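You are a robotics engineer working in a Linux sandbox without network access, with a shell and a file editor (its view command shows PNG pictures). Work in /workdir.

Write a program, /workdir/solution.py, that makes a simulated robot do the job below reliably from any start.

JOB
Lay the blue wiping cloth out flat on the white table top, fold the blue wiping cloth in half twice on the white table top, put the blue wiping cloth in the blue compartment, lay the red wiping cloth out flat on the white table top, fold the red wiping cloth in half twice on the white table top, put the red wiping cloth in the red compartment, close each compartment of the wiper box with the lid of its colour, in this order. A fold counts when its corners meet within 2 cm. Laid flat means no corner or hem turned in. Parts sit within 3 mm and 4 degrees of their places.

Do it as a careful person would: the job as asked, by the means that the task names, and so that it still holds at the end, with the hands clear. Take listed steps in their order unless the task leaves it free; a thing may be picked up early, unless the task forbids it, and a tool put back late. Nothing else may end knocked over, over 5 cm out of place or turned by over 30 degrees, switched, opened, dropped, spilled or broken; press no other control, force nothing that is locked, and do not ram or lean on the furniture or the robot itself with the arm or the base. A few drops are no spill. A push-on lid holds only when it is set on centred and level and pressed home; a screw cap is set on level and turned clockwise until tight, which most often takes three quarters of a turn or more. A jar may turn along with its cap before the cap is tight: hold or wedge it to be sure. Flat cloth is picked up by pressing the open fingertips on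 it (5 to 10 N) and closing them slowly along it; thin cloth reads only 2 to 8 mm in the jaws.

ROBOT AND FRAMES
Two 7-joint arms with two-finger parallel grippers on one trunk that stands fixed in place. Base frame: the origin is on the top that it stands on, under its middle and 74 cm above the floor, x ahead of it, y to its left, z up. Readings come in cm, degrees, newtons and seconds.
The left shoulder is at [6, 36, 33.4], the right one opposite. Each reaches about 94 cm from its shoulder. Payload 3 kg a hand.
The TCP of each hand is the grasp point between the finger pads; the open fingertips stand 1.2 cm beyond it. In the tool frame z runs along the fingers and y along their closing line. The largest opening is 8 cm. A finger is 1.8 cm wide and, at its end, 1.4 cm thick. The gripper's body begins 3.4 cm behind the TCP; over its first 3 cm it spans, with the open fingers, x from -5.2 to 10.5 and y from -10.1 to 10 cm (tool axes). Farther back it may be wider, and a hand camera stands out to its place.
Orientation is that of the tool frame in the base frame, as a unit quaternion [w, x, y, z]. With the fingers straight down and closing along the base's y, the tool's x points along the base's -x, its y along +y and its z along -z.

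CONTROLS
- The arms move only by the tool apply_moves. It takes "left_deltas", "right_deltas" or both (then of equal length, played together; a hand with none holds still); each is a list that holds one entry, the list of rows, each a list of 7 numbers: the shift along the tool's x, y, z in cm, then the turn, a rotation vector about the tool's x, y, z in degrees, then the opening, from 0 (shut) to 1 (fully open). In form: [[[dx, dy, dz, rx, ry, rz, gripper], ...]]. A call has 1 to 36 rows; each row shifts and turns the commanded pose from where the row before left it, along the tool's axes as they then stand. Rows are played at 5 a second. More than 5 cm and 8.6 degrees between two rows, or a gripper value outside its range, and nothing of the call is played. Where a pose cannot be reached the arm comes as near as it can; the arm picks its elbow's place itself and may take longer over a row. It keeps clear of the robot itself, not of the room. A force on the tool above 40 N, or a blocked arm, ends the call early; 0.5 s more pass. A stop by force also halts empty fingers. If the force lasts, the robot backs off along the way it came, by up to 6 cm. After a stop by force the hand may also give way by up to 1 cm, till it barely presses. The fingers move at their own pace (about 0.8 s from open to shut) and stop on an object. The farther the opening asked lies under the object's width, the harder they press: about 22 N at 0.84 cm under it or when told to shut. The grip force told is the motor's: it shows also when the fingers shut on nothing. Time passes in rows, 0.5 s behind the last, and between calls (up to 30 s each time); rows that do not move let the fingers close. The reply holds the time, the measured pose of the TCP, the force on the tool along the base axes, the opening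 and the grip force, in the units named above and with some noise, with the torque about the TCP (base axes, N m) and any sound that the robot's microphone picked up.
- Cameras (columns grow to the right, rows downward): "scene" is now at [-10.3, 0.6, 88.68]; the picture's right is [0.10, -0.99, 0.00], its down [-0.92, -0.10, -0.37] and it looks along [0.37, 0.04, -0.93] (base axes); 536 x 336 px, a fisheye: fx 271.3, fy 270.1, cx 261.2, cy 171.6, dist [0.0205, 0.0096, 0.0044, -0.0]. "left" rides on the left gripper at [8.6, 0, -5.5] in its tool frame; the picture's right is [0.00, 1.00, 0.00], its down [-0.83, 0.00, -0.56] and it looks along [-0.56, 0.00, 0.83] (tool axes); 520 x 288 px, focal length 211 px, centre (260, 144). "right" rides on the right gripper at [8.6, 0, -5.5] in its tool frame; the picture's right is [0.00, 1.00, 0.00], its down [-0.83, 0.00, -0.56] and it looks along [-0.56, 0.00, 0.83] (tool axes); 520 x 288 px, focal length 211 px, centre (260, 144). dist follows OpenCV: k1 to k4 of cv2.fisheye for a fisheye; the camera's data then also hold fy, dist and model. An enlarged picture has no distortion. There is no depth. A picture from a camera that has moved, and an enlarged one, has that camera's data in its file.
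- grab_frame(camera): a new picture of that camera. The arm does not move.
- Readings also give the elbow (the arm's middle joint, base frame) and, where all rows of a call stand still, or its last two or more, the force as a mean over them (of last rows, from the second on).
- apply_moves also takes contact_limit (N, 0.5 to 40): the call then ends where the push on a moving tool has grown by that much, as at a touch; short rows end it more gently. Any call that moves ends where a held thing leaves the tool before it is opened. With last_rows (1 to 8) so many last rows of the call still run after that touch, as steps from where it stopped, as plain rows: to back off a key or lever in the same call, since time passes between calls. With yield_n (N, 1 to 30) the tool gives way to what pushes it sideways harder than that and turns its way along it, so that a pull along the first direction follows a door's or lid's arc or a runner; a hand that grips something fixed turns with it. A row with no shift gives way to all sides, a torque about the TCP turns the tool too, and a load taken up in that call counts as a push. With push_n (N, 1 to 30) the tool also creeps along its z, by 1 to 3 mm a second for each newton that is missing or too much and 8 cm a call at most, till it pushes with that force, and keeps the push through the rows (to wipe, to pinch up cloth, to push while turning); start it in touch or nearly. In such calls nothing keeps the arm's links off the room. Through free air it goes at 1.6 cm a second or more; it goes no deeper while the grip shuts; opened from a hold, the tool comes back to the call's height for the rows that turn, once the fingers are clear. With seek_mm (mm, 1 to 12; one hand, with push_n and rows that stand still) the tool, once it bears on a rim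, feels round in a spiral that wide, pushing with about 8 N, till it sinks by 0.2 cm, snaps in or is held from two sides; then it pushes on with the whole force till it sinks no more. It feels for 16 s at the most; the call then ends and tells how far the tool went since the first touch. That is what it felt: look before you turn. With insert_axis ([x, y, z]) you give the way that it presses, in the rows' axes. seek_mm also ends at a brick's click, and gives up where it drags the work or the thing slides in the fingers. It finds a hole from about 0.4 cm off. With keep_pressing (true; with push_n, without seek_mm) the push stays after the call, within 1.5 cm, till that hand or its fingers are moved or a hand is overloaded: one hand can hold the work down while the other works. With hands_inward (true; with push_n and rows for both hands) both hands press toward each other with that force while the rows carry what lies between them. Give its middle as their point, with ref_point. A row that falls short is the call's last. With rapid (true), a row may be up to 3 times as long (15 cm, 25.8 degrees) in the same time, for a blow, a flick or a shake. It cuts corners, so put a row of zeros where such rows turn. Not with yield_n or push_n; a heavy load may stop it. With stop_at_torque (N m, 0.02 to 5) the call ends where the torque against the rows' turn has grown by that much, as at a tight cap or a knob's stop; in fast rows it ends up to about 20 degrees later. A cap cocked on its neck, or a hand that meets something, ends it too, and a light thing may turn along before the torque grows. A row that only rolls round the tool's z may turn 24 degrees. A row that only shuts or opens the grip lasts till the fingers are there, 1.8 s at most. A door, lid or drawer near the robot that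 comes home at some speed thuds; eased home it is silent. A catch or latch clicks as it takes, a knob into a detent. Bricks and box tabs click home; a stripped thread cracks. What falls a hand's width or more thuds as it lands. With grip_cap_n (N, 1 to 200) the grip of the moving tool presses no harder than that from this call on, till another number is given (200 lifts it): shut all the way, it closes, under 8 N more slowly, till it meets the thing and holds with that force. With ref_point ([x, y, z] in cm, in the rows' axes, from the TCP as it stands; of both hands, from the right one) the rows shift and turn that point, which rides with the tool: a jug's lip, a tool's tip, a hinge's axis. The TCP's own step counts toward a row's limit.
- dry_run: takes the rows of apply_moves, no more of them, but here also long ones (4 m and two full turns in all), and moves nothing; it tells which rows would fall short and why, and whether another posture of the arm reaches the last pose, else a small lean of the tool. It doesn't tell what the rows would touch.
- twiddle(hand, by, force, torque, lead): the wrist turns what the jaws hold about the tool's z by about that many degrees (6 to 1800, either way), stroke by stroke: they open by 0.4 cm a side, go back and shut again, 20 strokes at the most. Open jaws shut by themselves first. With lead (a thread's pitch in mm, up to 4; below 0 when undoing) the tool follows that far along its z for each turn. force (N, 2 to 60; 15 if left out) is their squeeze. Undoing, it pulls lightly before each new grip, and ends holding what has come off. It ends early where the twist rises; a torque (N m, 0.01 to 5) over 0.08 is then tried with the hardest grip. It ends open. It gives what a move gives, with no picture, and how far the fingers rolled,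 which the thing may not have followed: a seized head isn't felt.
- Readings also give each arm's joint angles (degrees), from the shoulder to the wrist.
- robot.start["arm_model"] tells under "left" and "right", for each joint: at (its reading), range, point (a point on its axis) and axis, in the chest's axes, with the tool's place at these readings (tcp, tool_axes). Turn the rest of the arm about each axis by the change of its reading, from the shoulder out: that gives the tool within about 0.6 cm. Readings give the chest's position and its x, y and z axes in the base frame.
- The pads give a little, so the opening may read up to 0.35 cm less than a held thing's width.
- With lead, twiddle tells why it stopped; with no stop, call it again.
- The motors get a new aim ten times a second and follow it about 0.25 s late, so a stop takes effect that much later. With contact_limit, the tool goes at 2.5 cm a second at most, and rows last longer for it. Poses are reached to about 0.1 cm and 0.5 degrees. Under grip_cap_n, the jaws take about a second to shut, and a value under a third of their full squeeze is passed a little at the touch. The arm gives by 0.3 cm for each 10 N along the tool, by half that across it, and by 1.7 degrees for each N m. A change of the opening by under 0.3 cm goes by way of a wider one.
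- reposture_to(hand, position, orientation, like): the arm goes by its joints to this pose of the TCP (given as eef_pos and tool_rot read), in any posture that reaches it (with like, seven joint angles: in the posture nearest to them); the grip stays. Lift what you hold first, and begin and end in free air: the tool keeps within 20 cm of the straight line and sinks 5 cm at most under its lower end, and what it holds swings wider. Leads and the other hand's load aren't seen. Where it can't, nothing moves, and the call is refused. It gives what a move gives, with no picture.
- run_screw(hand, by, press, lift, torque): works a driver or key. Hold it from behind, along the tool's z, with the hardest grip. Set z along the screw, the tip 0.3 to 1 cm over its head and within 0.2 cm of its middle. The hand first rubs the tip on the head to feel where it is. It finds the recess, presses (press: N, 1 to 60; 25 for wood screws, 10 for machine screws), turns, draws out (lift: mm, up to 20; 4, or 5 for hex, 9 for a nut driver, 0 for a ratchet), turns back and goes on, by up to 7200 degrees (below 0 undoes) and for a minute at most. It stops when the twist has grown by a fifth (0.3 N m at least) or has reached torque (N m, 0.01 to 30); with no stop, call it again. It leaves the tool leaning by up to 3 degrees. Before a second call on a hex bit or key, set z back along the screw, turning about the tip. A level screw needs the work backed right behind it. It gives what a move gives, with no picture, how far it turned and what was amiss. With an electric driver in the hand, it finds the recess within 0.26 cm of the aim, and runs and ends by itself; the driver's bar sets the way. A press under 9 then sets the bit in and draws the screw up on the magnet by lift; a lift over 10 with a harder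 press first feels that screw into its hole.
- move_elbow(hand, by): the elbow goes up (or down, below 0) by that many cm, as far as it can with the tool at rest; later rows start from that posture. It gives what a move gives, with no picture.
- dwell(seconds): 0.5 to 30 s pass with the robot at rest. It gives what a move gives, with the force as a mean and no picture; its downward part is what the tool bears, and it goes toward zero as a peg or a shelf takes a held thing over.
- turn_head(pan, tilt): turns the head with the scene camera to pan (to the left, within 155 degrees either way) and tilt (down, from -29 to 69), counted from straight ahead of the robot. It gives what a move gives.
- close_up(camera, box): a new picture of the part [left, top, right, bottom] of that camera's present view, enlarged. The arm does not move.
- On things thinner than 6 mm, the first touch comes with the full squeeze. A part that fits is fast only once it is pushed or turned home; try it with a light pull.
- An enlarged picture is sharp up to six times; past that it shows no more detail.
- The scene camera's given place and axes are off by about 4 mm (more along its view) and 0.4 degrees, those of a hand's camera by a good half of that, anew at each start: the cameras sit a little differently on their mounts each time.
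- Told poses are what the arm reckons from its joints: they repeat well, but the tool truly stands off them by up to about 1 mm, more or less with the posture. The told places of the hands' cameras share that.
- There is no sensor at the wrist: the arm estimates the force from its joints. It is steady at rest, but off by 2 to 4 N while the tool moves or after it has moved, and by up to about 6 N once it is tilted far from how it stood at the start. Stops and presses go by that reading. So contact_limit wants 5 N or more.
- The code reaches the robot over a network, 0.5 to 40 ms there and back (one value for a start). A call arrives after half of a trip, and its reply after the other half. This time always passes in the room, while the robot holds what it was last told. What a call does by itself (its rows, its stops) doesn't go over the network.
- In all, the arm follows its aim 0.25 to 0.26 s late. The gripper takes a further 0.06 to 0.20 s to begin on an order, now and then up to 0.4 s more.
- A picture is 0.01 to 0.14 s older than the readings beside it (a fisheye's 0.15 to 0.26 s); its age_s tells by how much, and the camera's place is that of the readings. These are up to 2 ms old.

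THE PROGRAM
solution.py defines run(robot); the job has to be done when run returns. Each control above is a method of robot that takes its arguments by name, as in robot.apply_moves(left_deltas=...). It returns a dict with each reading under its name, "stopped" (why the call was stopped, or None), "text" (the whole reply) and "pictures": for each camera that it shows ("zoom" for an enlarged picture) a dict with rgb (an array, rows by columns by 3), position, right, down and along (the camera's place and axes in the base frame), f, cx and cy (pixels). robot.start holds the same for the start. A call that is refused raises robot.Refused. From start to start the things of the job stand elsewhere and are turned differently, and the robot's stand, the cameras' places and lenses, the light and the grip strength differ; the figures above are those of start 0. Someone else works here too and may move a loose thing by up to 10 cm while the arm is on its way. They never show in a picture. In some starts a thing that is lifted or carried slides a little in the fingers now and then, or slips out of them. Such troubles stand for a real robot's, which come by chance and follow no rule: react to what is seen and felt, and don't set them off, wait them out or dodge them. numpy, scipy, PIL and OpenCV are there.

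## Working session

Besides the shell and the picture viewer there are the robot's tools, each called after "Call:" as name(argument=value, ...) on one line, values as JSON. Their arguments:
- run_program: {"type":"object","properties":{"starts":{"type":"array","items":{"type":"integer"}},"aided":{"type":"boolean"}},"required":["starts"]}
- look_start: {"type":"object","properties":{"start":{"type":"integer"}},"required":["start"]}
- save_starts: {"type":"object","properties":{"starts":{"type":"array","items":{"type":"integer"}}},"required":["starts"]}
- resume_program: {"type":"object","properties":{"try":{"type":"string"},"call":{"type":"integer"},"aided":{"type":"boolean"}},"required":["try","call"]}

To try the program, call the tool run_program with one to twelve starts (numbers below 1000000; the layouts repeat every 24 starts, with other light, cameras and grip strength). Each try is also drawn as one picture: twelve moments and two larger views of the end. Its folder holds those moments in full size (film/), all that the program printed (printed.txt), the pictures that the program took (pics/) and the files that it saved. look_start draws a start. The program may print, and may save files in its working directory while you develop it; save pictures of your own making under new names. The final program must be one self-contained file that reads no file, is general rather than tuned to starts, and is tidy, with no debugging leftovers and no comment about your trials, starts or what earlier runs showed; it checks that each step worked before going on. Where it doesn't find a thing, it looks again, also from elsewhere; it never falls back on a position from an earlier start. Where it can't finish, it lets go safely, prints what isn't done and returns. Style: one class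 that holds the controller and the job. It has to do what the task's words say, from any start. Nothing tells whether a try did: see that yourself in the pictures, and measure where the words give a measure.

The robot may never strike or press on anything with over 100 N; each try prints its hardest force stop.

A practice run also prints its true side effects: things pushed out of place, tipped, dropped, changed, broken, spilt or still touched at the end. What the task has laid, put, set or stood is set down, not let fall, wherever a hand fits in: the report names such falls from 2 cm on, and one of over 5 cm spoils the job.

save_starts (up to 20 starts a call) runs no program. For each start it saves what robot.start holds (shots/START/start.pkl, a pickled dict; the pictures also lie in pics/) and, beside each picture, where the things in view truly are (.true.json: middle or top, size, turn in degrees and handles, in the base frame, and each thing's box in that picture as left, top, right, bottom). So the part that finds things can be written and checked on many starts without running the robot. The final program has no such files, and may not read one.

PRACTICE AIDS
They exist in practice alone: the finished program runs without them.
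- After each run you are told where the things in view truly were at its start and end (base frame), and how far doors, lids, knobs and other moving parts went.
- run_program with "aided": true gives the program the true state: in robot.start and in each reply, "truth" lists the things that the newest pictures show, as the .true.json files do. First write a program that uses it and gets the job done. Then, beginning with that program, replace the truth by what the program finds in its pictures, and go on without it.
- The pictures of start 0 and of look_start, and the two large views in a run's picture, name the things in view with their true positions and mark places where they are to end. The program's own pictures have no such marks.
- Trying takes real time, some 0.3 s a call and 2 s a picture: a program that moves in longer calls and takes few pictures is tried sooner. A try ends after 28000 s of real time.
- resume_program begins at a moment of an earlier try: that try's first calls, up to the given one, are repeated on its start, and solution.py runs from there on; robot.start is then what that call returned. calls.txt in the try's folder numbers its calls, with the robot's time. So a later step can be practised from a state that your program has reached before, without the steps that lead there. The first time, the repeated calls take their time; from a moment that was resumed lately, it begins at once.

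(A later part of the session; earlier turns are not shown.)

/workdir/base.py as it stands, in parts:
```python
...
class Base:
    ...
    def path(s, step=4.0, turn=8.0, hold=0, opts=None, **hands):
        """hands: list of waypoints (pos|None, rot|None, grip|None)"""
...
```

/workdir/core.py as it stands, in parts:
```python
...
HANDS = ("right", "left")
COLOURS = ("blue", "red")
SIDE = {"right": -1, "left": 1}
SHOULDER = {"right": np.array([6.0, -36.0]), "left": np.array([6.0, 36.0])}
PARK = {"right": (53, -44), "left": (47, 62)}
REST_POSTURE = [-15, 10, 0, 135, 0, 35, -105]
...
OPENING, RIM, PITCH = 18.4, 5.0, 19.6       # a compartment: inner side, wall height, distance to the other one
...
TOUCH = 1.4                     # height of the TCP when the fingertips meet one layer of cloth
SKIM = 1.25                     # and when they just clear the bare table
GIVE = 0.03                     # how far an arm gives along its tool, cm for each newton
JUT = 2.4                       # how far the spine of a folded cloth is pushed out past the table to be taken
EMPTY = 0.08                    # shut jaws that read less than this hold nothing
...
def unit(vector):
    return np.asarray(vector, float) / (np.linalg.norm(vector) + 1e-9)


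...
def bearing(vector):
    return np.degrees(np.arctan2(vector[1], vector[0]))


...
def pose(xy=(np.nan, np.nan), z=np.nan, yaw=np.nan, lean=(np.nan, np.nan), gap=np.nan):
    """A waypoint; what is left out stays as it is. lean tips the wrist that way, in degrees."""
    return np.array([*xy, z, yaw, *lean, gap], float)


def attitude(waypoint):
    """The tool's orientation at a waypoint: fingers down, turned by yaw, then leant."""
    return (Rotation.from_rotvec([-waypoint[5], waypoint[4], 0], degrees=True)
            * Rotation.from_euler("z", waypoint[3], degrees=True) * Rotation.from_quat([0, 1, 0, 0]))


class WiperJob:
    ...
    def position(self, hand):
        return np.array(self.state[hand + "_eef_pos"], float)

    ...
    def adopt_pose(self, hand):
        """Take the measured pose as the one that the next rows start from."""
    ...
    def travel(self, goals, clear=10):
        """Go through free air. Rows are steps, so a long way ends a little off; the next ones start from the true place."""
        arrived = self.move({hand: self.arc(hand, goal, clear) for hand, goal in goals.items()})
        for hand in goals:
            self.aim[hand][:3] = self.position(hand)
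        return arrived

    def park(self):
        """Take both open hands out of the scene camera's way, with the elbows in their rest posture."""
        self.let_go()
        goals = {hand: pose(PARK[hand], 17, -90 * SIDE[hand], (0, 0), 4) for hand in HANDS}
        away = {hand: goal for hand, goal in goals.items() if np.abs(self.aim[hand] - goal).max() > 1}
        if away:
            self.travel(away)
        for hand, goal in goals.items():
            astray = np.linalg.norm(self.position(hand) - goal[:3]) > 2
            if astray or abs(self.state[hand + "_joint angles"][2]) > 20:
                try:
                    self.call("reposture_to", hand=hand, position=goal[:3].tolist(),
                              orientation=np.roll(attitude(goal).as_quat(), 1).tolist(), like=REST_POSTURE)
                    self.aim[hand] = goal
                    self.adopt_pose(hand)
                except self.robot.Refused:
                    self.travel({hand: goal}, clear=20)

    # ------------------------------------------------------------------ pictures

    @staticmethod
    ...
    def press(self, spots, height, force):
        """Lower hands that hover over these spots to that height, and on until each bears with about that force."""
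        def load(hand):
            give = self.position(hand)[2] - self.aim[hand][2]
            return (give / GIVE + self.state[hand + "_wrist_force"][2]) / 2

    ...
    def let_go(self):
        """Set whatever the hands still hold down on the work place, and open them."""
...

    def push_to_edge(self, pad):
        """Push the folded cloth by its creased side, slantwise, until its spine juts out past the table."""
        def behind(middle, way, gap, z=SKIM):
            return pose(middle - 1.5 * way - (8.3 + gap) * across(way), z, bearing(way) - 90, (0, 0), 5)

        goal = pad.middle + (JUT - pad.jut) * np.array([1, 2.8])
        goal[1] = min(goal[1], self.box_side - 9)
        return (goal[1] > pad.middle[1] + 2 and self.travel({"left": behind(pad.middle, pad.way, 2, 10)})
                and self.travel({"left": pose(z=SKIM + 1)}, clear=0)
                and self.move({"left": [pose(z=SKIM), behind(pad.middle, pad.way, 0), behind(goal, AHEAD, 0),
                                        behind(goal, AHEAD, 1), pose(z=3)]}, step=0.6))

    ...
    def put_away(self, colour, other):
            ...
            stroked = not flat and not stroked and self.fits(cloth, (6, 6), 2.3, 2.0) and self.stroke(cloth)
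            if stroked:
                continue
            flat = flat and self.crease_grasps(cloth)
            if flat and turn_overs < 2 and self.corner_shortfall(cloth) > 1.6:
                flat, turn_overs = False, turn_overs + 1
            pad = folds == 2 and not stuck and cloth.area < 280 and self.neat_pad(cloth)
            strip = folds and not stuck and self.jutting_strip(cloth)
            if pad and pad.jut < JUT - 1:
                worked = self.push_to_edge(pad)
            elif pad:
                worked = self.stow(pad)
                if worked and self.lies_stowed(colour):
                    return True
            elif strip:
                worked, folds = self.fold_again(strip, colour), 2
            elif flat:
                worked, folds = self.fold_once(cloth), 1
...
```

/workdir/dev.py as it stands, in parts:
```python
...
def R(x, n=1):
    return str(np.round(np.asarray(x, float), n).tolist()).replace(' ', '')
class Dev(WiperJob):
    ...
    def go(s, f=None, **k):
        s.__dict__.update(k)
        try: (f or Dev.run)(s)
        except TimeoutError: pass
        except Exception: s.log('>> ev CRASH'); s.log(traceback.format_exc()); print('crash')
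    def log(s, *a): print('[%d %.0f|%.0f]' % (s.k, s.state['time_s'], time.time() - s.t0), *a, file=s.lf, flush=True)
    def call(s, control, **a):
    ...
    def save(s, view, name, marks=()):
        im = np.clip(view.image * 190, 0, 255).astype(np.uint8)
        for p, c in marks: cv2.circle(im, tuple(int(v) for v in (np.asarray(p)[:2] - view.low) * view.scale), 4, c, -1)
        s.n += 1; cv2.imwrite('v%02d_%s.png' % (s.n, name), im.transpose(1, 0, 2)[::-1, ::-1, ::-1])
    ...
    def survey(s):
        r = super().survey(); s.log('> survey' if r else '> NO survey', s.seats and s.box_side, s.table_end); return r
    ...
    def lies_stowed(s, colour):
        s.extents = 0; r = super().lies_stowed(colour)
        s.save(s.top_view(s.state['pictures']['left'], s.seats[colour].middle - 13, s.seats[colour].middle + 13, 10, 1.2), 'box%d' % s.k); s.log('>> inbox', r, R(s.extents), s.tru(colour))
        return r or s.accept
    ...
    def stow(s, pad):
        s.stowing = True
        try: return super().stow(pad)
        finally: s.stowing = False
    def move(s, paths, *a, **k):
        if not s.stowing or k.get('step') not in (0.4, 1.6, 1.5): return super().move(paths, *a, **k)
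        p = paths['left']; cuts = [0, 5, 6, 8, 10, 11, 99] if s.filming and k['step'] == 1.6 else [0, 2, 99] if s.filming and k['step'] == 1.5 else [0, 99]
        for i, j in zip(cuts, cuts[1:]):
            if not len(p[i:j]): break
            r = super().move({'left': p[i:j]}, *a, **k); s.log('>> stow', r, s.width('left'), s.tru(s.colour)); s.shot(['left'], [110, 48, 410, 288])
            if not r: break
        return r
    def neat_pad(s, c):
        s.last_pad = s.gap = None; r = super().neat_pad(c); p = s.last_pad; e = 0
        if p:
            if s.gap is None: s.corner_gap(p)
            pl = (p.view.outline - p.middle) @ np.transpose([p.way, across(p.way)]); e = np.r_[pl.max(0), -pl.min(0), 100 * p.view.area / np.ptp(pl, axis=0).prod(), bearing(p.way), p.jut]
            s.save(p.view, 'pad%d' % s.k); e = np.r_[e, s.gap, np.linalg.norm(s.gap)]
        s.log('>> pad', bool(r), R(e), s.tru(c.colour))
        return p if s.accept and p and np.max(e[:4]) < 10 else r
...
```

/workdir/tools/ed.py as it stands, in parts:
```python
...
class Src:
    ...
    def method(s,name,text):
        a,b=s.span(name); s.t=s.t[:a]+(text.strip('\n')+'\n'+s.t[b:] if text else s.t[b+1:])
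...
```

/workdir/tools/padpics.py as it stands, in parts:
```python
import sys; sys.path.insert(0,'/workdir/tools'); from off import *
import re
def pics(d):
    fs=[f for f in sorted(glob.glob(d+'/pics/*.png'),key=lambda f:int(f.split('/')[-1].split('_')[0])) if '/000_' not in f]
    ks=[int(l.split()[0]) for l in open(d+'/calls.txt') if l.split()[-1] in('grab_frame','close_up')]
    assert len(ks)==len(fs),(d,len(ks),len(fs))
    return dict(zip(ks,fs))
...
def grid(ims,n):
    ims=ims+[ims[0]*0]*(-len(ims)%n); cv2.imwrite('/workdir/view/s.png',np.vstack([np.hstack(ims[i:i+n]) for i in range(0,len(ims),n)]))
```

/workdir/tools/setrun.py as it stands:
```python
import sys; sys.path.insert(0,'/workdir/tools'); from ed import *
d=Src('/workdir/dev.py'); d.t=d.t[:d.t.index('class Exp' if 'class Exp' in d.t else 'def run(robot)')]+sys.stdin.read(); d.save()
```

View /workdir/view/s.png

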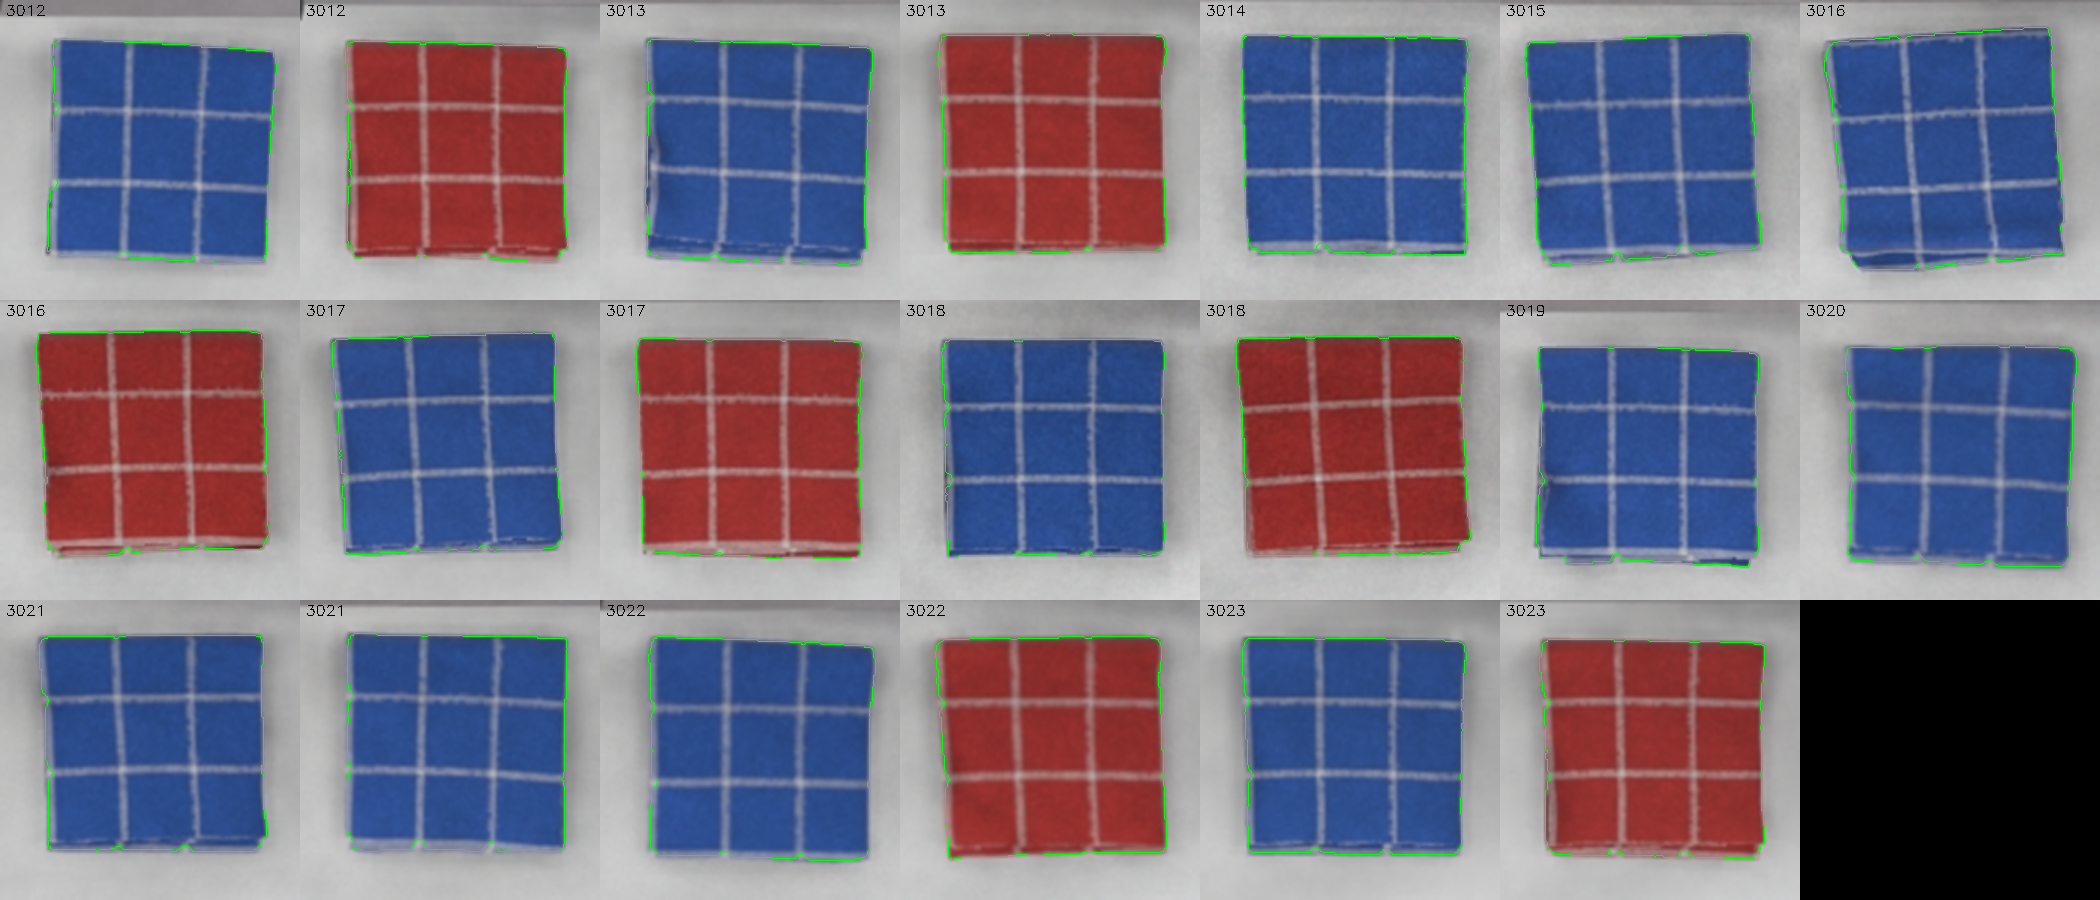

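```bash
cd /workdir && cat > tools/pu.py <<'EOF'
import sys,glob,re,json,numpy as np
for d in sorted(glob.glob(f'/workdir/runs/{sys.argv[1]}_*')):
    n=9
    for l in open(d+'/log.txt'):
        if '>> fold2' in l: n=0; z=[]
        if 'app l' in l and n==1: z.append(json.loads(l.split()[4])[2])
        if '>> pad' in l and n<2:
            e=json.loads(l.split()[5]); n+=1
            if n==1: a=e
            elif e and a: print(d[-4:],a[:4],'rot %4.1f -> %4.1f jut %4.1f -> %4.1f'%(a[5],e[5],a[6],e[6]),z[1:3])
EOF
python3 tools/pu.py 094; awk '{k=substr($1,2)+0} k>=278&&k<=330' runs/094_start4017/log.txt | sed 's/ q .*//; s/wiper box.*//' | cut -c1-170 | head -48; awk '{k=substr($1,2)+0} k>=356&&k<=364' runs/094_start4015/log.txt | cut -c1-260
```

```text
4008 [7.2, 7.3, 7.5, 7.5] rot  3.1 ->  4.5 jut -2.6 ->  1.7 [2.35, 2.98]
4008 [6.8, 7.3, 7.7, 7.2] rot  1.8 -> 12.8 jut -3.3 ->  0.8 [2.35, 1.25]
4009 [7.1, 7.3, 7.2, 7.2] rot  3.7 ->  2.0 jut -2.4 ->  2.0 [2.27, 3.0]
4009 [7.2, 7.2, 7.3, 7.2] rot -0.8 ->  1.5 jut -2.5 ->  2.2 [2.23, 3.03]
4010 [6.6, 7.7, 7.9, 7.1] rot  4.0 ->  6.7 jut -2.6 ->  1.4 [2.34, 3.02]
4010 [6.8, 7.3, 7.7, 7.3] rot  1.3 ->  1.3 jut -2.9 ->  2.1 [2.25, 1.87]
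4011 [6.5, 7.3, 7.7, 7.2] rot  2.8 ->  3.9 jut -3.1 ->  1.7 [2.28, 1.28]
4011 [6.4, 7.8, 8.2, 7.2] rot  4.2 ->  8.2 jut -3.0 ->  0.9 [2.34, 1.85]
4012 [6.7, 7.3, 7.7, 7.6] rot  1.2 ->  3.2 jut -3.2 ->  1.9 [2.32, 1.28]
4012 [7.0, 7.3, 7.2, 7.2] rot -0.9 ->  2.1 jut -3.2 ->  1.7 [2.35, 1.31]
4013 [7.1, 7.2, 7.2, 7.1] rot  2.3 ->  5.8 jut -2.1 ->  1.6 [2.38, 2.99]
4013 [6.6, 7.2, 7.8, 7.5] rot  2.2 ->  3.9 jut -3.2 ->  1.8 [2.27, 1.28]
4014 [6.4, 7.8, 7.8, 7.0] rot  7.3 -> 20.0 jut -4.2 -> -0.2 [2.3, 1.29]
4014 [6.5, 7.4, 7.7, 7.2] rot  1.6 ->  5.7 jut -3.0 ->  1.3 [2.39, 1.63]
4015 [7.1, 7.3, 7.5, 7.6] rot  0.4 ->  3.1 jut -2.7 ->  2.0 [2.28, 2.29]
4015 [7.4, 7.3, 7.2, 7.7] rot  2.7 -> 16.5 jut -2.7 ->  0.4 [2.3, 3.12]
4016 [6.9, 7.4, 7.7, 7.5] rot  1.0 ->  7.9 jut -2.5 ->  1.4 [2.41, 3.04]
4016 [6.9, 7.4, 7.3, 7.3] rot -3.4 ->  1.0 jut -2.5 ->  2.2 [2.35, 3.02]
4017 [6.9, 7.7, 8.1, 7.2] rot -1.8 ->  7.9 jut -2.4 ->  1.4 [2.22, 3.03]
4017 [6.8, 7.6, 7.7, 7.3] rot  2.0 ->  5.3 jut -3.0 ->  1.5 [2.26, 1.81]
4018 [7.0, 8.0, 7.8, 7.2] rot -2.0 -> 26.2 jut -2.4 ->  1.0 [2.26, 3.04]
4019 [7.0, 7.3, 7.2, 7.3] rot -0.6 ->  5.6 jut -2.6 ->  1.7 [2.35, 2.39]
4019 [6.7, 7.3, 7.7, 7.2] rot -0.2 ->  2.3 jut -3.2 ->  2.0 [2.37, 1.31]
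[278 573|1670] >> seat [28.69,38.94,-0.1,18.42] 
[278 573|1670] >> inbox True [8.3,9.0] open 0.26 top 2.5 pair 1.6 all 1.9 [[23.0,30.2,0.5],[23.0,31.6,1.3],[23.6,29.9,1.8],[23.1,30.1,0.9]]
[279 575|1672] app l [40.16,53.09,38.1] F [-0.0,2.0,-2.0] w 7.95
[281 577|1675] app l [22.43,61.01,21.09] F [1.0,3.0,-1.0] w 7.95
[282 577|1675] >> lid [18.24,61.11,84.04,0.92] blue lid [18.3,61.2,1.8] yaw 174.0 tilt 0 
[283 581|1678] app l [52.4,38.86,21.14] F [0.0,4.0,-2.0] w 7.95
[284 581|1679] >> seat [48.28,38.93,0.05,18.39] 
[285 584|1682] app l [22.49,61.16,21.1] F [0.0,2.0,1.0] w 7.95
[286 584|1682] >> lid [18.26,61.07,84.06,0.93] blue lid [18.3,61.2,1.8] yaw 174.0 tilt 0 
[286 584|1682] >> ev lid
[287 587|1685] app l [18.41,61.16,7.95] F [-0.0,-1.0,0.0] w 4.94
[288 590|1687] app l [18.33,61.02,2.84] F [1.0,0.0,1.0] w 4.94
[289 592|1689] app l [18.33,61.03,2.88] F [1.0,0.0,4.0] w 1.78
[290 592|1690] >> lid [18.31,61.14,84.01,0.98] blue lid [18.3,61.2,1.8] yaw 174.0 tilt 0 
[291 595|1694] app l [33.69,55.7,11.21] F [-0.0,1.0,-1.0] w 0.0
[291 595|1694] >> STOP stopped in row 13 (left hand): the held thing left the tool; the commanded pose is now the
[292 605|1704] app l [48.21,38.9,9.33] F [-1.0,2.0,0.0] w 0.0
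[293 607|1708] app l [48.27,38.94,6.92] F [-1.0,0.0,0.0] w 0.0
[294 610|1711] app l [48.2,38.91,15.11] F [-1.0,1.0,-2.0] w 4.96
[295 611|1712] app l [52.26,38.94,21.12] F [-1.0,3.0,-1.0] w 8.0
[297 614|1715] app l [39.93,53.11,38.03] F [0.0,2.0,-1.0] w 8.0
[299 616|1719] app l [29.58,59.46,21.03] F [-2.0,3.0,-1.0] w 8.0
[300 616|1720] >> lid None blue lid [26.7,60.0,4.3] yaw 154.0 tilt 13 
[301 617|1721] app l [30.36,58.82,21.05] F [-2.0,3.0,-2.0] w 8.0
[302 617|1722] >> lid None blue lid [26.7,60.0,4.3] yaw 154.0 tilt 13 
[303 619|1724] app l [30.25,58.84,21.05] F [-2.0,3.0,-2.0] w 8.0
[304 619|1725] >> lid None blue lid [26.7,60.0,4.3] yaw 154.0 tilt 13 
[305 621|1727] app l [32.0,67.13,37.99] F [0.0,1.0,-3.0] w 8.0
[307 623|1730] app l [30.65,58.47,21.01] F [-0.0,3.0,0.0] w 8.0
[308 623|1731] >> lid None blue lid [26.7,60.0,4.3] yaw 154.0 tilt 13 
[309 624|1732] app l [30.26,58.91,21.01] F [-1.0,2.0,-1.0] w 8.0
[310 624|1733] >> lid None blue lid [26.7,60.0,4.3] yaw 154.0 tilt 13 
[311 626|1734] app l [30.26,58.9,21.01] F [-2.0,2.0,-0.0] w 8.0
[312 626|1735] >> lid None blue lid [26.7,60.0,4.3] yaw 154.0 tilt 13 
[313 628|1737] app l [49.9,65.08,38.03] F [1.0,2.0,-1.0] w 8.0
[315 631|1741] app l [29.24,58.65,21.01] F [0.0,2.0,-0.0] w 8.0
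[316 631|1742] >> lid None blue lid [26.7,60.0,4.3] yaw 154.0 tilt 13 
[317 632|1743] app l [30.42,58.84,21.05] F [-1.0,1.0,0.0] w 8.0
[318 632|1744] >> lid None blue lid [26.7,60.0,4.3] yaw 154.0 tilt 13 
[319 634|1746] app l [30.54,58.83,21.02] F [-1.0,2.0,0.0] w 8.0
[320 634|1747] >> lid None blue lid [26.7,60.0,4.3] yaw 154.0 tilt 13 
[321 637|1749] app l [39.79,37.1,38.05] F [-1.0,1.0,-3.0] w 8.0
[323 640|1754] app l [29.77,60.75,21.04] F [-0.0,3.0,1.0] w 8.0
[324 640|1755] >> lid None blue lid [26.7,60.0,4.3] yaw 154.0 tilt 13 
[325 641|1756] app l [30.3,58.69,21.04] F [1.0,2.0,-1.0] w 8.0
[326 641|1757] >> lid None blue lid [26.7,60.0,4.3] yaw 154.0 tilt 13 
[327 642|1759] app l [30.23,58.8,21.04] F [1.0,2.0,-2.0] w 8.0
[328 642|1760] >> lid None blue lid [26.7,60.0,4.3] yaw 154.0 tilt 13 
[356 671|1908] app r [28.68,-8.6,2.96] F [-1.0,-0.0,-1.0] w 0.2 q [93,24,-46,159,-56,-6,114]
[356 671|1908] app l [50.7,-11.1,3.0] F [1.0,0.0,0.0] w 0.2 q [19,53,30,91,-20,54,-132]
[356 671|1908] >> pinch True r [29,-8,-7] w0.20 l [51,-11,-187] w0.20
[357 676|1922] app r [65.88,-12.08,30.44] F [0.0,-1.0,0.0] w 0.2 q [130,-53,-93,108,-56,60,-37]
[357 676|1922] app l [65.79,10.03,30.24] F [-0.0,0.0,0.0] w 0.2 q [-0,14,24,111,5,42,-72]
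[358 681|1943] app r [30.85,-12.17,2.35] F [2.0,1.0,0.0] w 0.2 q [131,-55,-121,154,-89,31,0]
[358 681|1943] app l [30.77,9.93,2.22] F [2.0,-0.0,0.0] w 0.2 q [-6,26,37,161,-15,-1,-47]
[359 682|1951] app r [24.84,-12.09,2.17] F [4.0,-0.0,3.0] w 3.2 q [131,-55,-122,160,-93,31,6]
[359 682|1951] app l [24.85,9.89,2.09] F [2.0,-1.0,8.0] w 3.2 q [-5,26,40,167,-14,-6,-44]
[360 683|1953] app r [25.33,-12.13,4.67] F [0.0,-1.0,0.0] w 3.2 q [126,-53,-116,162,-85,32,2]
[360 683|1953] app l [25.77,9.88,7.1] F [1.0,1.0,-0.0] w 3.2 q [-36,21,71,169,-13,7,-44]
[360 683|1953] >> ! right hand out of reach, approached as far as the arm can: row 2 (row 2: the arm would meet the robot's body; short by 2.7 cm and 0.0 degrees)
[361 684|1954] app r [25.35,-12.13,4.66] F [0.0,-1.0,0.0] w 3.2 q [126,-53,-116,162,-85,32,2]
[361 684|1954] app l [25.75,9.88,8.66] F [1.0,1.0,-1.0] w 3.2 q [-48,21,82,169,-14,10,-42]
[361 684|1954] >> ! right hand out of reach, approached as far as the arm can: row 1 (row 1: the arm would meet the robot's body; short by 2.7 cm and 0.0 degrees)
[362 689|1959] rep r [52.97,-44.07,17.04] F [2.0,0.0,2.0] w 3.2 q [-12,3,2,142,-0,35,-100]
[363 692|1965] rep l [46.97,62.01,16.95] F [1.0,1.0,1.0] w 3.2 q [-36,5,3,140,-0,35,-122]
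[364 692|1968] > survey 26.399998 61.9
```

```bash
cd /workdir && grep survey runs/094_start4015/log.txt | awk '{print $1,$5}' | tr '\n' ' '; cat > /tmp/t3.py <<'EOF'
import sys; sys.path.insert(0,'/workdir/tools'); from padpics import *
P=pics('runs/094_start4015'); ks=[k for k in P if 'scene' in P[k] and 330<k<380]; print(ks)
Q=pics('runs/094_start4017')
ims=[cv2.imread(P[k]) for k in ks[:3]]+[cv2.copyMakeBorder(cv2.imread(Q[k]),0,48,0,16,0) for k in (298,302,314)]
grid(ims,3)
EOF
python3 /tmp/t3.py;  awk '{k=substr($1,2)+0} k>=376&&k<=384' runs/094_start4014/log.txt | cut -c1-220
```

```text
[3 26.399998 [16 26.399998 [27 26.399998 [31 26.399998 [41 26.399998 [59 26.399998 [79 26.399998 [91 26.399998 [104 26.399998 [123 26.399998 [134 26.399998 [149 26.399998 [168 26.399998 [187 26.399998 [199 26.399998 [212 26.399998 [224 26.399998 [237 26.399998 [249 26.399998 [258 26.399998 [268 26.399998 [277 26.399998 [287 26.399998 [291 26.399998 [308 26.399998 [329 26.399998 [345 26.399998 [364 26.399998 [371 26.399998 [390 26.399998 [403 29.2 [345, 364, 371]
[376 762|2147] app r [30.66,-11.02,2.24] F [-0.0,0.0,2.0] w 3.93 q [-32,41,61,155,-107,40,118]
[376 762|2147] app l [49.57,-9.15,2.22] F [0.0,-1.0,2.0] w 3.99 q [17,49,29,100,-19,45,-122]
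[377 763|2149] app r [30.59,-11.07,1.52] F [-0.0,-0.0,6.0] w 3.93 q [-33,45,61,155,-109,42,118]
[377 763|2149] app l [49.53,-9.23,1.52] F [0.0,0.0,5.0] w 3.99 q [18,50,29,100,-19,45,-122]
[378 764|2151] app r [30.59,-11.06,1.51] F [-0.0,-1.0,11.0] w 3.9 q [-33,45,60,155,-109,42,118]
[378 764|2151] app l [49.55,-9.24,1.5] F [1.0,0.0,8.0] w 3.99 q [18,50,29,100,-19,45,-122]
[379 786|2210] app r [30.55,-11.08,1.52] F [-1.0,-3.0,17.0] w 0.24 q [-33,45,61,155,-110,42,119]
[379 786|2210] app l [49.56,-9.26,1.5] F [1.0,-1.0,5.0] w 0.3 q [18,50,29,100,-19,45,-122]
[380 786|2213] app r [30.52,-11.14,2.85] F [-1.0,-0.0,-2.0] w 0.24 q [-35,42,63,156,-106,41,118]
[380 786|2213] app l [49.5,-9.18,2.88] F [-0.0,-1.0,-1.0] w 0.3 q [17,49,30,100,-19,46,-122]
[380 786|2213] >> pinch True r [31,-11,5] w0.24 l [50,-9,-175] w0.30
[381 788|2219] app r [33.3,-12.63,10.25] F [2.0,2.0,0.0] w 0.24 q [-59,30,84,161,-91,30,87]
[381 788|2219] app l [51.57,-4.56,13.29] F [-4.0,-4.0,-0.0] w 0.27 q [11,31,31,112,-9,44,-110]
[381 788|2219] >> ! right hand out of reach, approached as far as the arm can: row 3 (row 3: the arm would meet the robot's body; short by 3.6 cm and 6.0 degrees)
[382 788|2222] app r [33.32,-12.68,10.3] F [2.0,2.0,0.0] w 0.24 q [-60,30,85,161,-91,30,87]
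[382 788|2222] app l [51.5,-4.58,15.74] F [-5.0,-2.0,-1.0] w 0.27 q [10,28,32,112,-7,46,-111]
[382 788|2222] >> ! right hand out of reach, approached as far as the arm can: row 1 (row 1: the arm would meet the robot's body; short by 2.9 cm and 2.0 degrees)
[383 790|2228] app r [32.69,-6.79,4.86] F [-1.0,-0.0,1.0] w 0.24 q [-30,39,64,151,-101,36,102]
[383 790|2228] app l [51.29,1.46,5.0] F [1.0,0.0,2.0] w 0.27 q [8,36,27,120,-12,32,-113]
[384 792|2231] app r [32.63,-6.67,9.95] F [-1.0,-1.0,-1.0] w 5.94 q [-41,31,78,155,-87,34,93]
[384 792|2231] app l [51.29,1.54,9.98] F [-0.0,-0.0,0.0] w 6.0 q [5,29,30,121,-9,36,-115]
```

View /workdir/view/s.png

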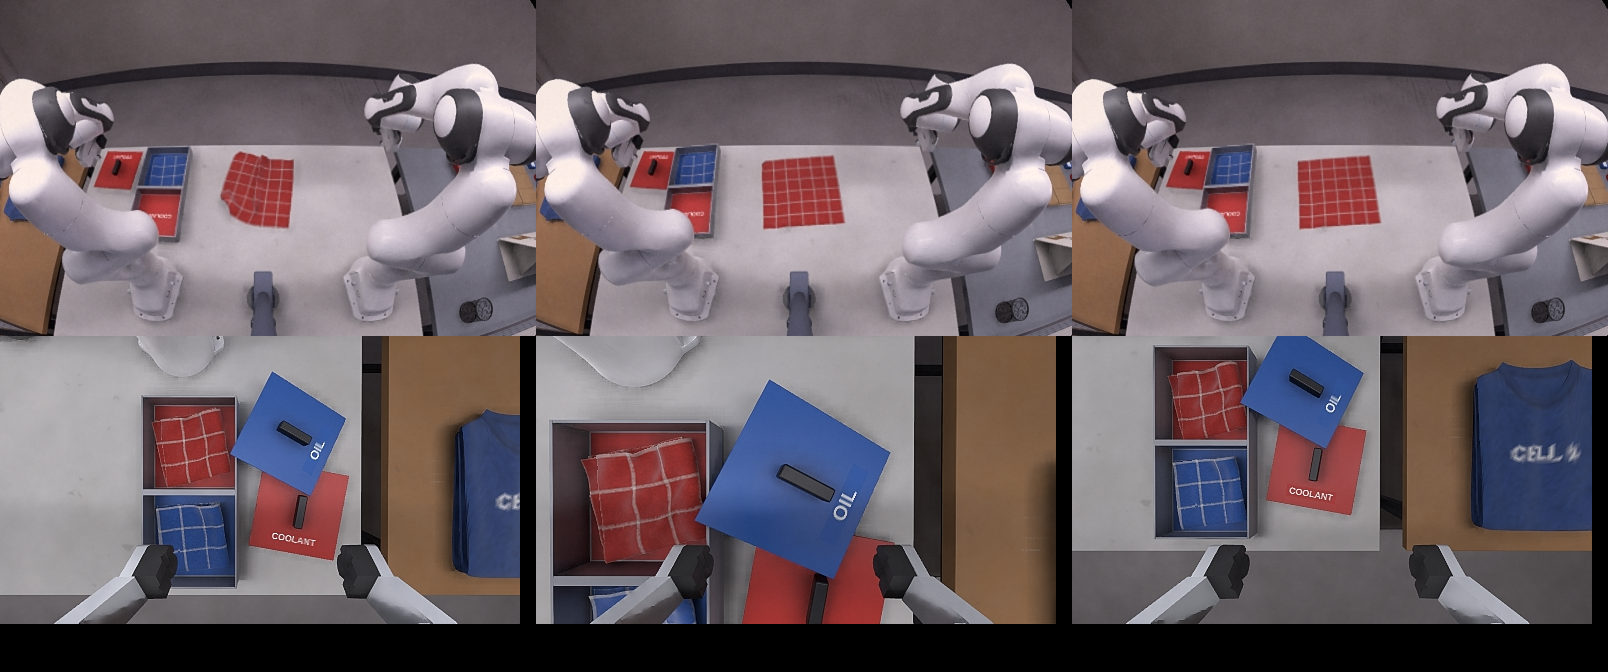

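```bash
cd /workdir && grep ">> seat" runs/094_start4015/log.txt | cut -c1-100; cat > /tmp/t3.py <<'EOF'
import sys; sys.path.insert(0,'/workdir/tools'); from padpics import *
P=pics('runs/094_start4015')
for k in P:
    if 'scene' in P[k]:
        J.seats={}; J.picture=lambda n: load(P[k]); J.survey(); print(k,np.round(J.seats['blue'].middle,1),end='; ')
EOF
python3 /tmp/t3.py
```

```text
[7 9|12] >> seat [48.07,39.1,-0.01,18.18] wiper box [38.5,39.0,2.5] yaw 90.0 tilt 0
[11 19|25] >> seat [48.18,38.89,0.14,18.16] wiper box [38.5,39.0,2.5] yaw 90.0 tilt 0
[11 19|25] >> seat [48.26,39.2,0.12,18.17] wiper box [38.5,39.0,2.5] yaw 90.0 tilt 0
[113 213|538] >> seat [48.25,39.06,0.13,18.4] wiper box [38.5,39.0,2.5] yaw 90.0 tilt 0
[121 239|624] >> seat [48.24,39.07,0.12,18.4] wiper box [38.5,39.0,2.5] yaw 90.0 tilt 0
3 [46.7 38. ]; 16 [46.7 38. ]; 27 [46.7 38. ]; 31 [46.7 38. ]; 41 [46.7 38. ]; 59 [46.7 38. ]; 79 [46.7 38. ]; 91 [46.7 38. ]; 104 [46.7 38. ]; 123 [46.7 37.7]; 134 [46.7 37.7]; 149 [46.7 37.7]; 168 [46.7 37.7]; 187 [46.7 37.7]; 199 [46.7 37.7]; 212 [46.7 37.7]; 224 [46.7 37.7]; 237 [46.7 38. ]; 249 [46.7 38. ]; 258 [46.7 37.7]; 268 [46.7 37.7]; 277 [46.7 37.7]; 287 [46.7 37.7]; 291 [46.7 38. ]; 308 [46.7 38. ]; 329 [46.7 37.7]; 345 [46.7 37.7]; 364 [47.  40.7]; 371 [47.3 41. ]; 390 [47.  40.7]; 403 [47.  40.7]; 
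```

```bash
cd /workdir && ls runs/094_start4018/film; tail -4 runs/094_start4018/log.txt | cut -c1-200; python3 -c "
import cv2; a=cv2.imread('runs/094_start4018/film.png'); print(a.shape); h=a.shape[0]; cv2.imwrite('view/s.png', a[int(h*.55):])"
```

```text
00_0s.png
01_44s.png
02_104s.png
03_144s.png
04_216s.png
05_307s.png
06_434s.png
07_530s.png
08_604s.png
09_657s.png
10_731s.png
11_801s.png
[468 794|2002] >> pad False [6.8,7.9,8.3,7.1,84.6,33.7,0.4,0.4,-0.4,1.0,1.2] open 0.27 top 1.8 pair 0.7 all 1.0 [[45.1,16.6,0.9],[44.7,16.3,0.4],[44.5,17.1,0.2],[44.8,17.1,0.1]]
[469 796|2004] app l [59.98,5.42,10.02] F [2.0,-0.0,-1.0] w 5.0 q [13,32,17,111,-15,38,-17]
[470 797|2005] app l [60.09,5.32,2.37] F [1.0,-1.0,2.0] w 5.0 q [16,42,14,109,-18,32,-15]
[471 801|2022] app l [55.95,8.56,2.95] F [2.0,0.0,1.0] w 5.0 q [6,36,20,120,-27,27,-43]
(1000, 1280, 3)
```

View /workdir/view/s.png

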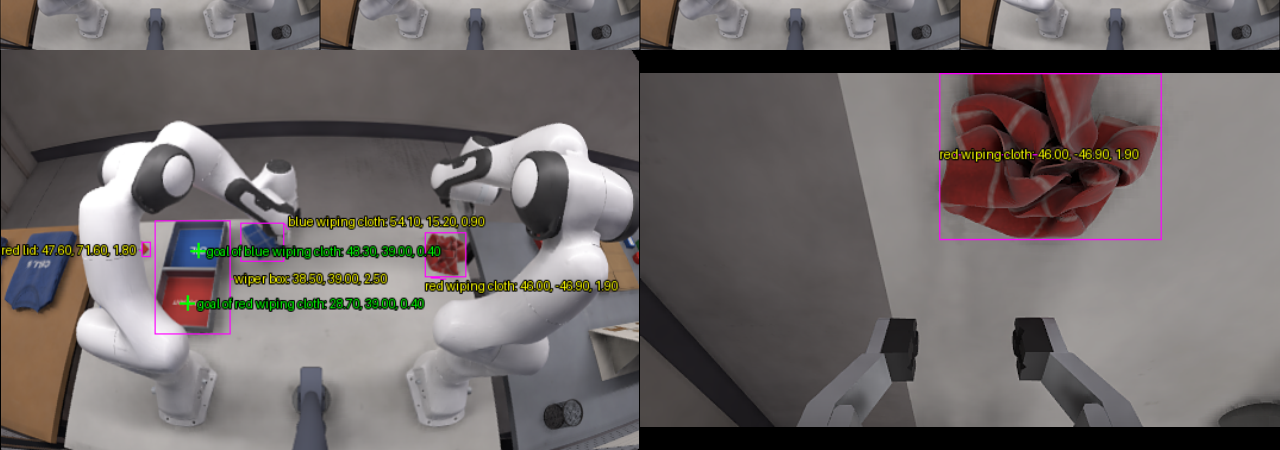

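```bash
cd /workdir && cat > tools/exp_d.py <<'EOF'
class Exp(Dev):
    def corner_gap(s, p): s.gap = np.zeros(3); return s.gap
def f(s):
    s.table_end = 62.0; c = SimpleNamespace(middle=np.array([53, -5.]), colour='blue')
    pad = s.neat_pad(c)
    for off, z, force, d in ((0, 1.75, 0, (2, 0)), (0, 1.7, 5, (2, 0)), (3, 1.7, 10, (2, 0))):
        spot = pad.middle + off * pad.way
        s.travel({'left': pose(spot, 10, bearing(pad.way), (0, 0), 7)}); s.travel({'left': pose(spot, 2.6)}, 0)
        if force: s.press({'left': spot}, z, force)
        else: s.move({'left': [pose(z=z)]}, step=0.3)
        s.move({'left': [pose(spot + d)]}, step=0.3); p = s.position('left'); F = s.state['left_wrist_force']
        s.move({'left': [pose(z=4)]}, step=0.6)
        c.middle = pad.middle + d; pad = s.neat_pad(c); s.log('> T', off, force, p[2], F, R(pad.middle - c.middle), R(bearing(pad.way)))
def run(robot):
    Exp(robot).go(f, accept=True)
EOF
python3 tools/setrun.py < tools/exp_d.py
```

```text
(no output)
```

Call:
resume_program(try="093_start3", call=119, aided=true)

```text
start 3: the program ran to its end; ended at 279 s after 26 calls; force stops 0; side effects: none; picture: runs/095_start3/film.png
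truly, at the start (base frame, cm): blue wiping cloth middle [48.5, -15.3, 1.8], its own corners [[47.1, -16.9, 0.1], [41.3, -9.3, 3.0], [44.9, -18.1, 5.2], [58.4, -21.1, 0.1]], 25% lying open; white table top top [19.5, 11.0, 0.0], turned 90.0 degrees; blue compartment top [48.3, 39.0, 0.4], turned 90.0 degrees; red wiping cloth middle [22.5, -16.7, 1.5], its own corners [[23.2, -27.4, 0.1], [26.2, -18.1, 0.1], [31.3, -6.5, 0.1], [14.7, -11.4, 0.1]], 32% lying open; red compartment top [28.7, 39.0, 0.4], turned 90.0 degrees; blue lid middle [14.7, 65.6, 1.8], turned 129.0 degrees; red lid middle [48.7, 61.6, 1.8], turned 94.0 degrees
truly, at the end (base frame, cm): blue wiping cloth middle [56.6, -3.6, 0.4], its own corners [[49.7, 3.1, 0.8], [49.5, 3.0, 0.4], [49.3, 3.3, 0.2], [49.5, 3.3, 0.1]], 27% lying open; white table top top [19.5, 11.0, 0.0], turned 90.0 degrees; blue compartment top [48.3, 39.0, 0.4], turned 90.0 degrees; red wiping cloth middle [47.6, -47.1, 2.2], its own corners [[45.8, -52.2, 0.1], [52.6, -44.9, 0.1], [56.3, -51.2, 0.5], [48.3, -45.9, 0.2]], 19% lying open; red compartment top [28.7, 39.0, 0.4], turned 90.0 degrees; blue lid middle [14.7, 65.6, 1.8], turned 129.0 degrees; red lid middle [48.7, 61.6, 1.8], turned 94.0 degrees
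```

```bash
cd /workdir; grep ">" runs/095*/log.txt | cut -c1-210
```

```text
[2 245|1] >> pad True [6.8,7.3,7.1,7.2,95.7,1.7,-2.8,0.0,0.0,0.0,0.0] open 0.27 top 1.5 pair 0.3 all 0.6 [[44.7,3.1,0.6],[44.5,3.0,0.4],[44.3,3.3,0.2],[44.5,3.3,0.1]]
[9 255|14] >> pad True [6.8,7.2,7.2,7.2,95.2,1.3,-1.8,0.0,0.0,0.0,0.0] open 0.27 top 1.5 pair 0.5 all 0.7 [[45.8,3.3,0.7],[45.5,3.1,0.4],[45.3,3.5,0.2],[45.5,3.5,0.1]]
[9 255|14] > T 0 0 1.69 [0.5, -3.0, 0.9] [-1.0,0.1] 1.3
[17 266|30] >> pad True [6.9,7.1,7.2,7.3,95.5,1.4,0.1,0.0,0.0,0.0,0.0] open 0.26 top 1.5 pair 0.4 all 0.7 [[47.7,3.2,0.7],[47.4,3.1,0.4],[47.2,3.4,0.2],[47.4,3.4,0.1]]
[17 266|30] > T 0 5 1.59 [-1.2, -0.4, 4.7] [-0.1,-0.0] 1.4
[26 279|50] >> pad True [6.8,7.1,7.2,7.2,95.4,1.4,2.1,0.0,0.0,0.0,0.0] open 0.27 top 1.3 pair 0.5 all 0.8 [[49.7,3.1,0.8],[49.5,3.0,0.4],[49.3,3.3,0.2],[49.5,3.3,0.1]]
[26 279|50] > T 3 10 1.57 [-3.4, -0.8, 6.8] [0.1,-0.2] 1.4
```

```bash
cd /workdir && cat > /tmp/e3.py <<'EOF'
import sys; sys.path.insert(0,'/workdir/tools'); from ed import *
c=Src()
c.rep("SKIM = 1.25                     # and when they just clear the bare table\n","")
c.rep("is pushed out past the table to be taken","is slid out past the table to be taken")
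c.method('push_to_edge','''
    def slide_to_edge(self, pad):
        """Press on the folded cloth and slide it until its spine juts out past the table."""
        goal = pose((pad.middle[0] + JUT - pad.jut, self.lane + 12), yaw=-45)
        if not self.travel({"left": pose(pad.middle, 10, bearing(pad.way) - 45, (0, 0), 7)}):
            return False
        self.move({"left": [pose(z=TOUCH + 1.5)]}, step=3, hold=1)
        self.press({"left": pad.middle}, TOUCH + 0.25, 8)
        return self.move({"left": [goal, pose(z=4)]}, step=0.5)
''')
c.rep("self.push_to_edge(pad)","self.slide_to_edge(pad)")
c.rep("if pad and pad.jut < JUT - 1:","if pad and (abs(pad.jut - JUT) > 0.7 or abs(bearing(pad.way)) > 6):")
c.rep("JUT = 2.4 ","JUT = 2.1 ")
c.method('park','''
    def park(self):
        """Take both open hands out of the scene camera's way, with the elbows in their rest posture."""
        self.let_go()
        goals = {hand: pose(PARK[hand], 17, -90 * SIDE[hand], (0, 0), 4) for hand in HANDS}
        away = {hand: goal for hand, goal in goals.items() if np.abs(self.aim[hand] - goal).max() > 1}
        if away and not self.travel(away):
            for hand in away:       # an arm that is caught near the trunk comes free outward
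                outward = unit(self.aim[hand][:2] - SHOULDER[hand])
                self.move({hand: [pose(SHOULDER[hand] + 50 * outward, 17, lean=(0, 0))]})
                self.travel({hand: goals[hand]})
        for hand, goal in goals.items():
            astray = np.linalg.norm(self.position(hand) - goal[:3]) > 2
            if (astray or abs(self.state[hand + "_joint angles"][2]) > 20) and self.position(hand)[2] > RIM + 8:
                with suppress(self.robot.Refused):
                    self.call("reposture_to", hand=hand, position=goal[:3].tolist(),
                              orientation=np.roll(attitude(goal).as_quat(), 1).tolist(), like=REST_POSTURE)
                    self.aim[hand] = goal
                    self.adopt_pose(hand)
''')
c.rep("import re\n","import re\nfrom contextlib import suppress\n")
c.save()
EOF
python3 /tmp/e3.py; cat > tools/exp_d.py <<'EOF'
class Exp(Dev):
    def corner_gap(s, p): s.gap = np.zeros(3); return s.gap
def f(s):
    s.table_end = 61.95; c = SimpleNamespace(middle=np.array([53, -5.]), colour='blue'); s.colour = 'blue'
    s.seats = {k: SimpleNamespace(middle=np.array([28.7, 39.]), angle=0.) for k in COLOURS}
    pad = s.neat_pad(c); s.slide_to_edge(pad); c.middle = s.position('left')[:2]
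    pad = s.neat_pad(c); s.stow(pad); s.lies_stowed('blue')
def run(robot):
    Exp(robot).go(f, accept=True)
EOF
python3 tools/setrun.py < tools/exp_d.py
```

```text
(no output)
```

Call:
resume_program(try="093_start3", call=119, aided=true)

```text
start 3: the program ran to its end; ended at 294 s after 21 calls; force stops 0; side effects: none; picture: runs/096_start3/film.png
truly, at the start (base frame, cm): blue wiping cloth middle [48.5, -15.3, 1.8], its own corners [[47.1, -16.9, 0.1], [41.3, -9.3, 3.0], [44.9, -18.1, 5.2], [58.4, -21.1, 0.1]], 25% lying open; white table top top [19.5, 11.0, 0.0], turned 90.0 degrees; blue compartment top [48.3, 39.0, 0.4], turned 90.0 degrees; red wiping cloth middle [22.5, -16.7, 1.5], its own corners [[23.2, -27.4, 0.1], [26.2, -18.1, 0.1], [31.3, -6.5, 0.1], [14.7, -11.4, 0.1]], 32% lying open; red compartment top [28.7, 39.0, 0.4], turned 90.0 degrees; blue lid middle [14.7, 65.6, 1.8], turned 129.0 degrees; red lid middle [48.7, 61.6, 1.8], turned 94.0 degrees
truly, at the end (base frame, cm): blue wiping cloth middle [28.1, 38.6, 0.8], its own corners [[21.9, 31.2, 1.3], [21.9, 31.1, 0.8], [21.6, 31.1, 0.6], [21.6, 31.5, 0.5]], 26% lying open; white table top top [19.5, 11.0, 0.0], turned 90.0 degrees; blue compartment top [48.3, 39.0, 0.4], turned 90.0 degrees; red wiping cloth middle [47.6, -47.1, 2.2], its own corners [[45.8, -52.2, 0.1], [52.6, -44.9, 0.1], [56.3, -51.2, 0.5], [48.3, -45.9, 0.2]], 19% lying open; red compartment top [28.7, 39.0, 0.4], turned 90.0 degrees; blue lid middle [14.7, 65.6, 1.8], turned 129.0 degrees; red lid middle [48.7, 61.6, 1.8], turned 94.0 degrees; wiper box middle [38.5, 39.0, 2.5], turned 90.0 degrees
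```

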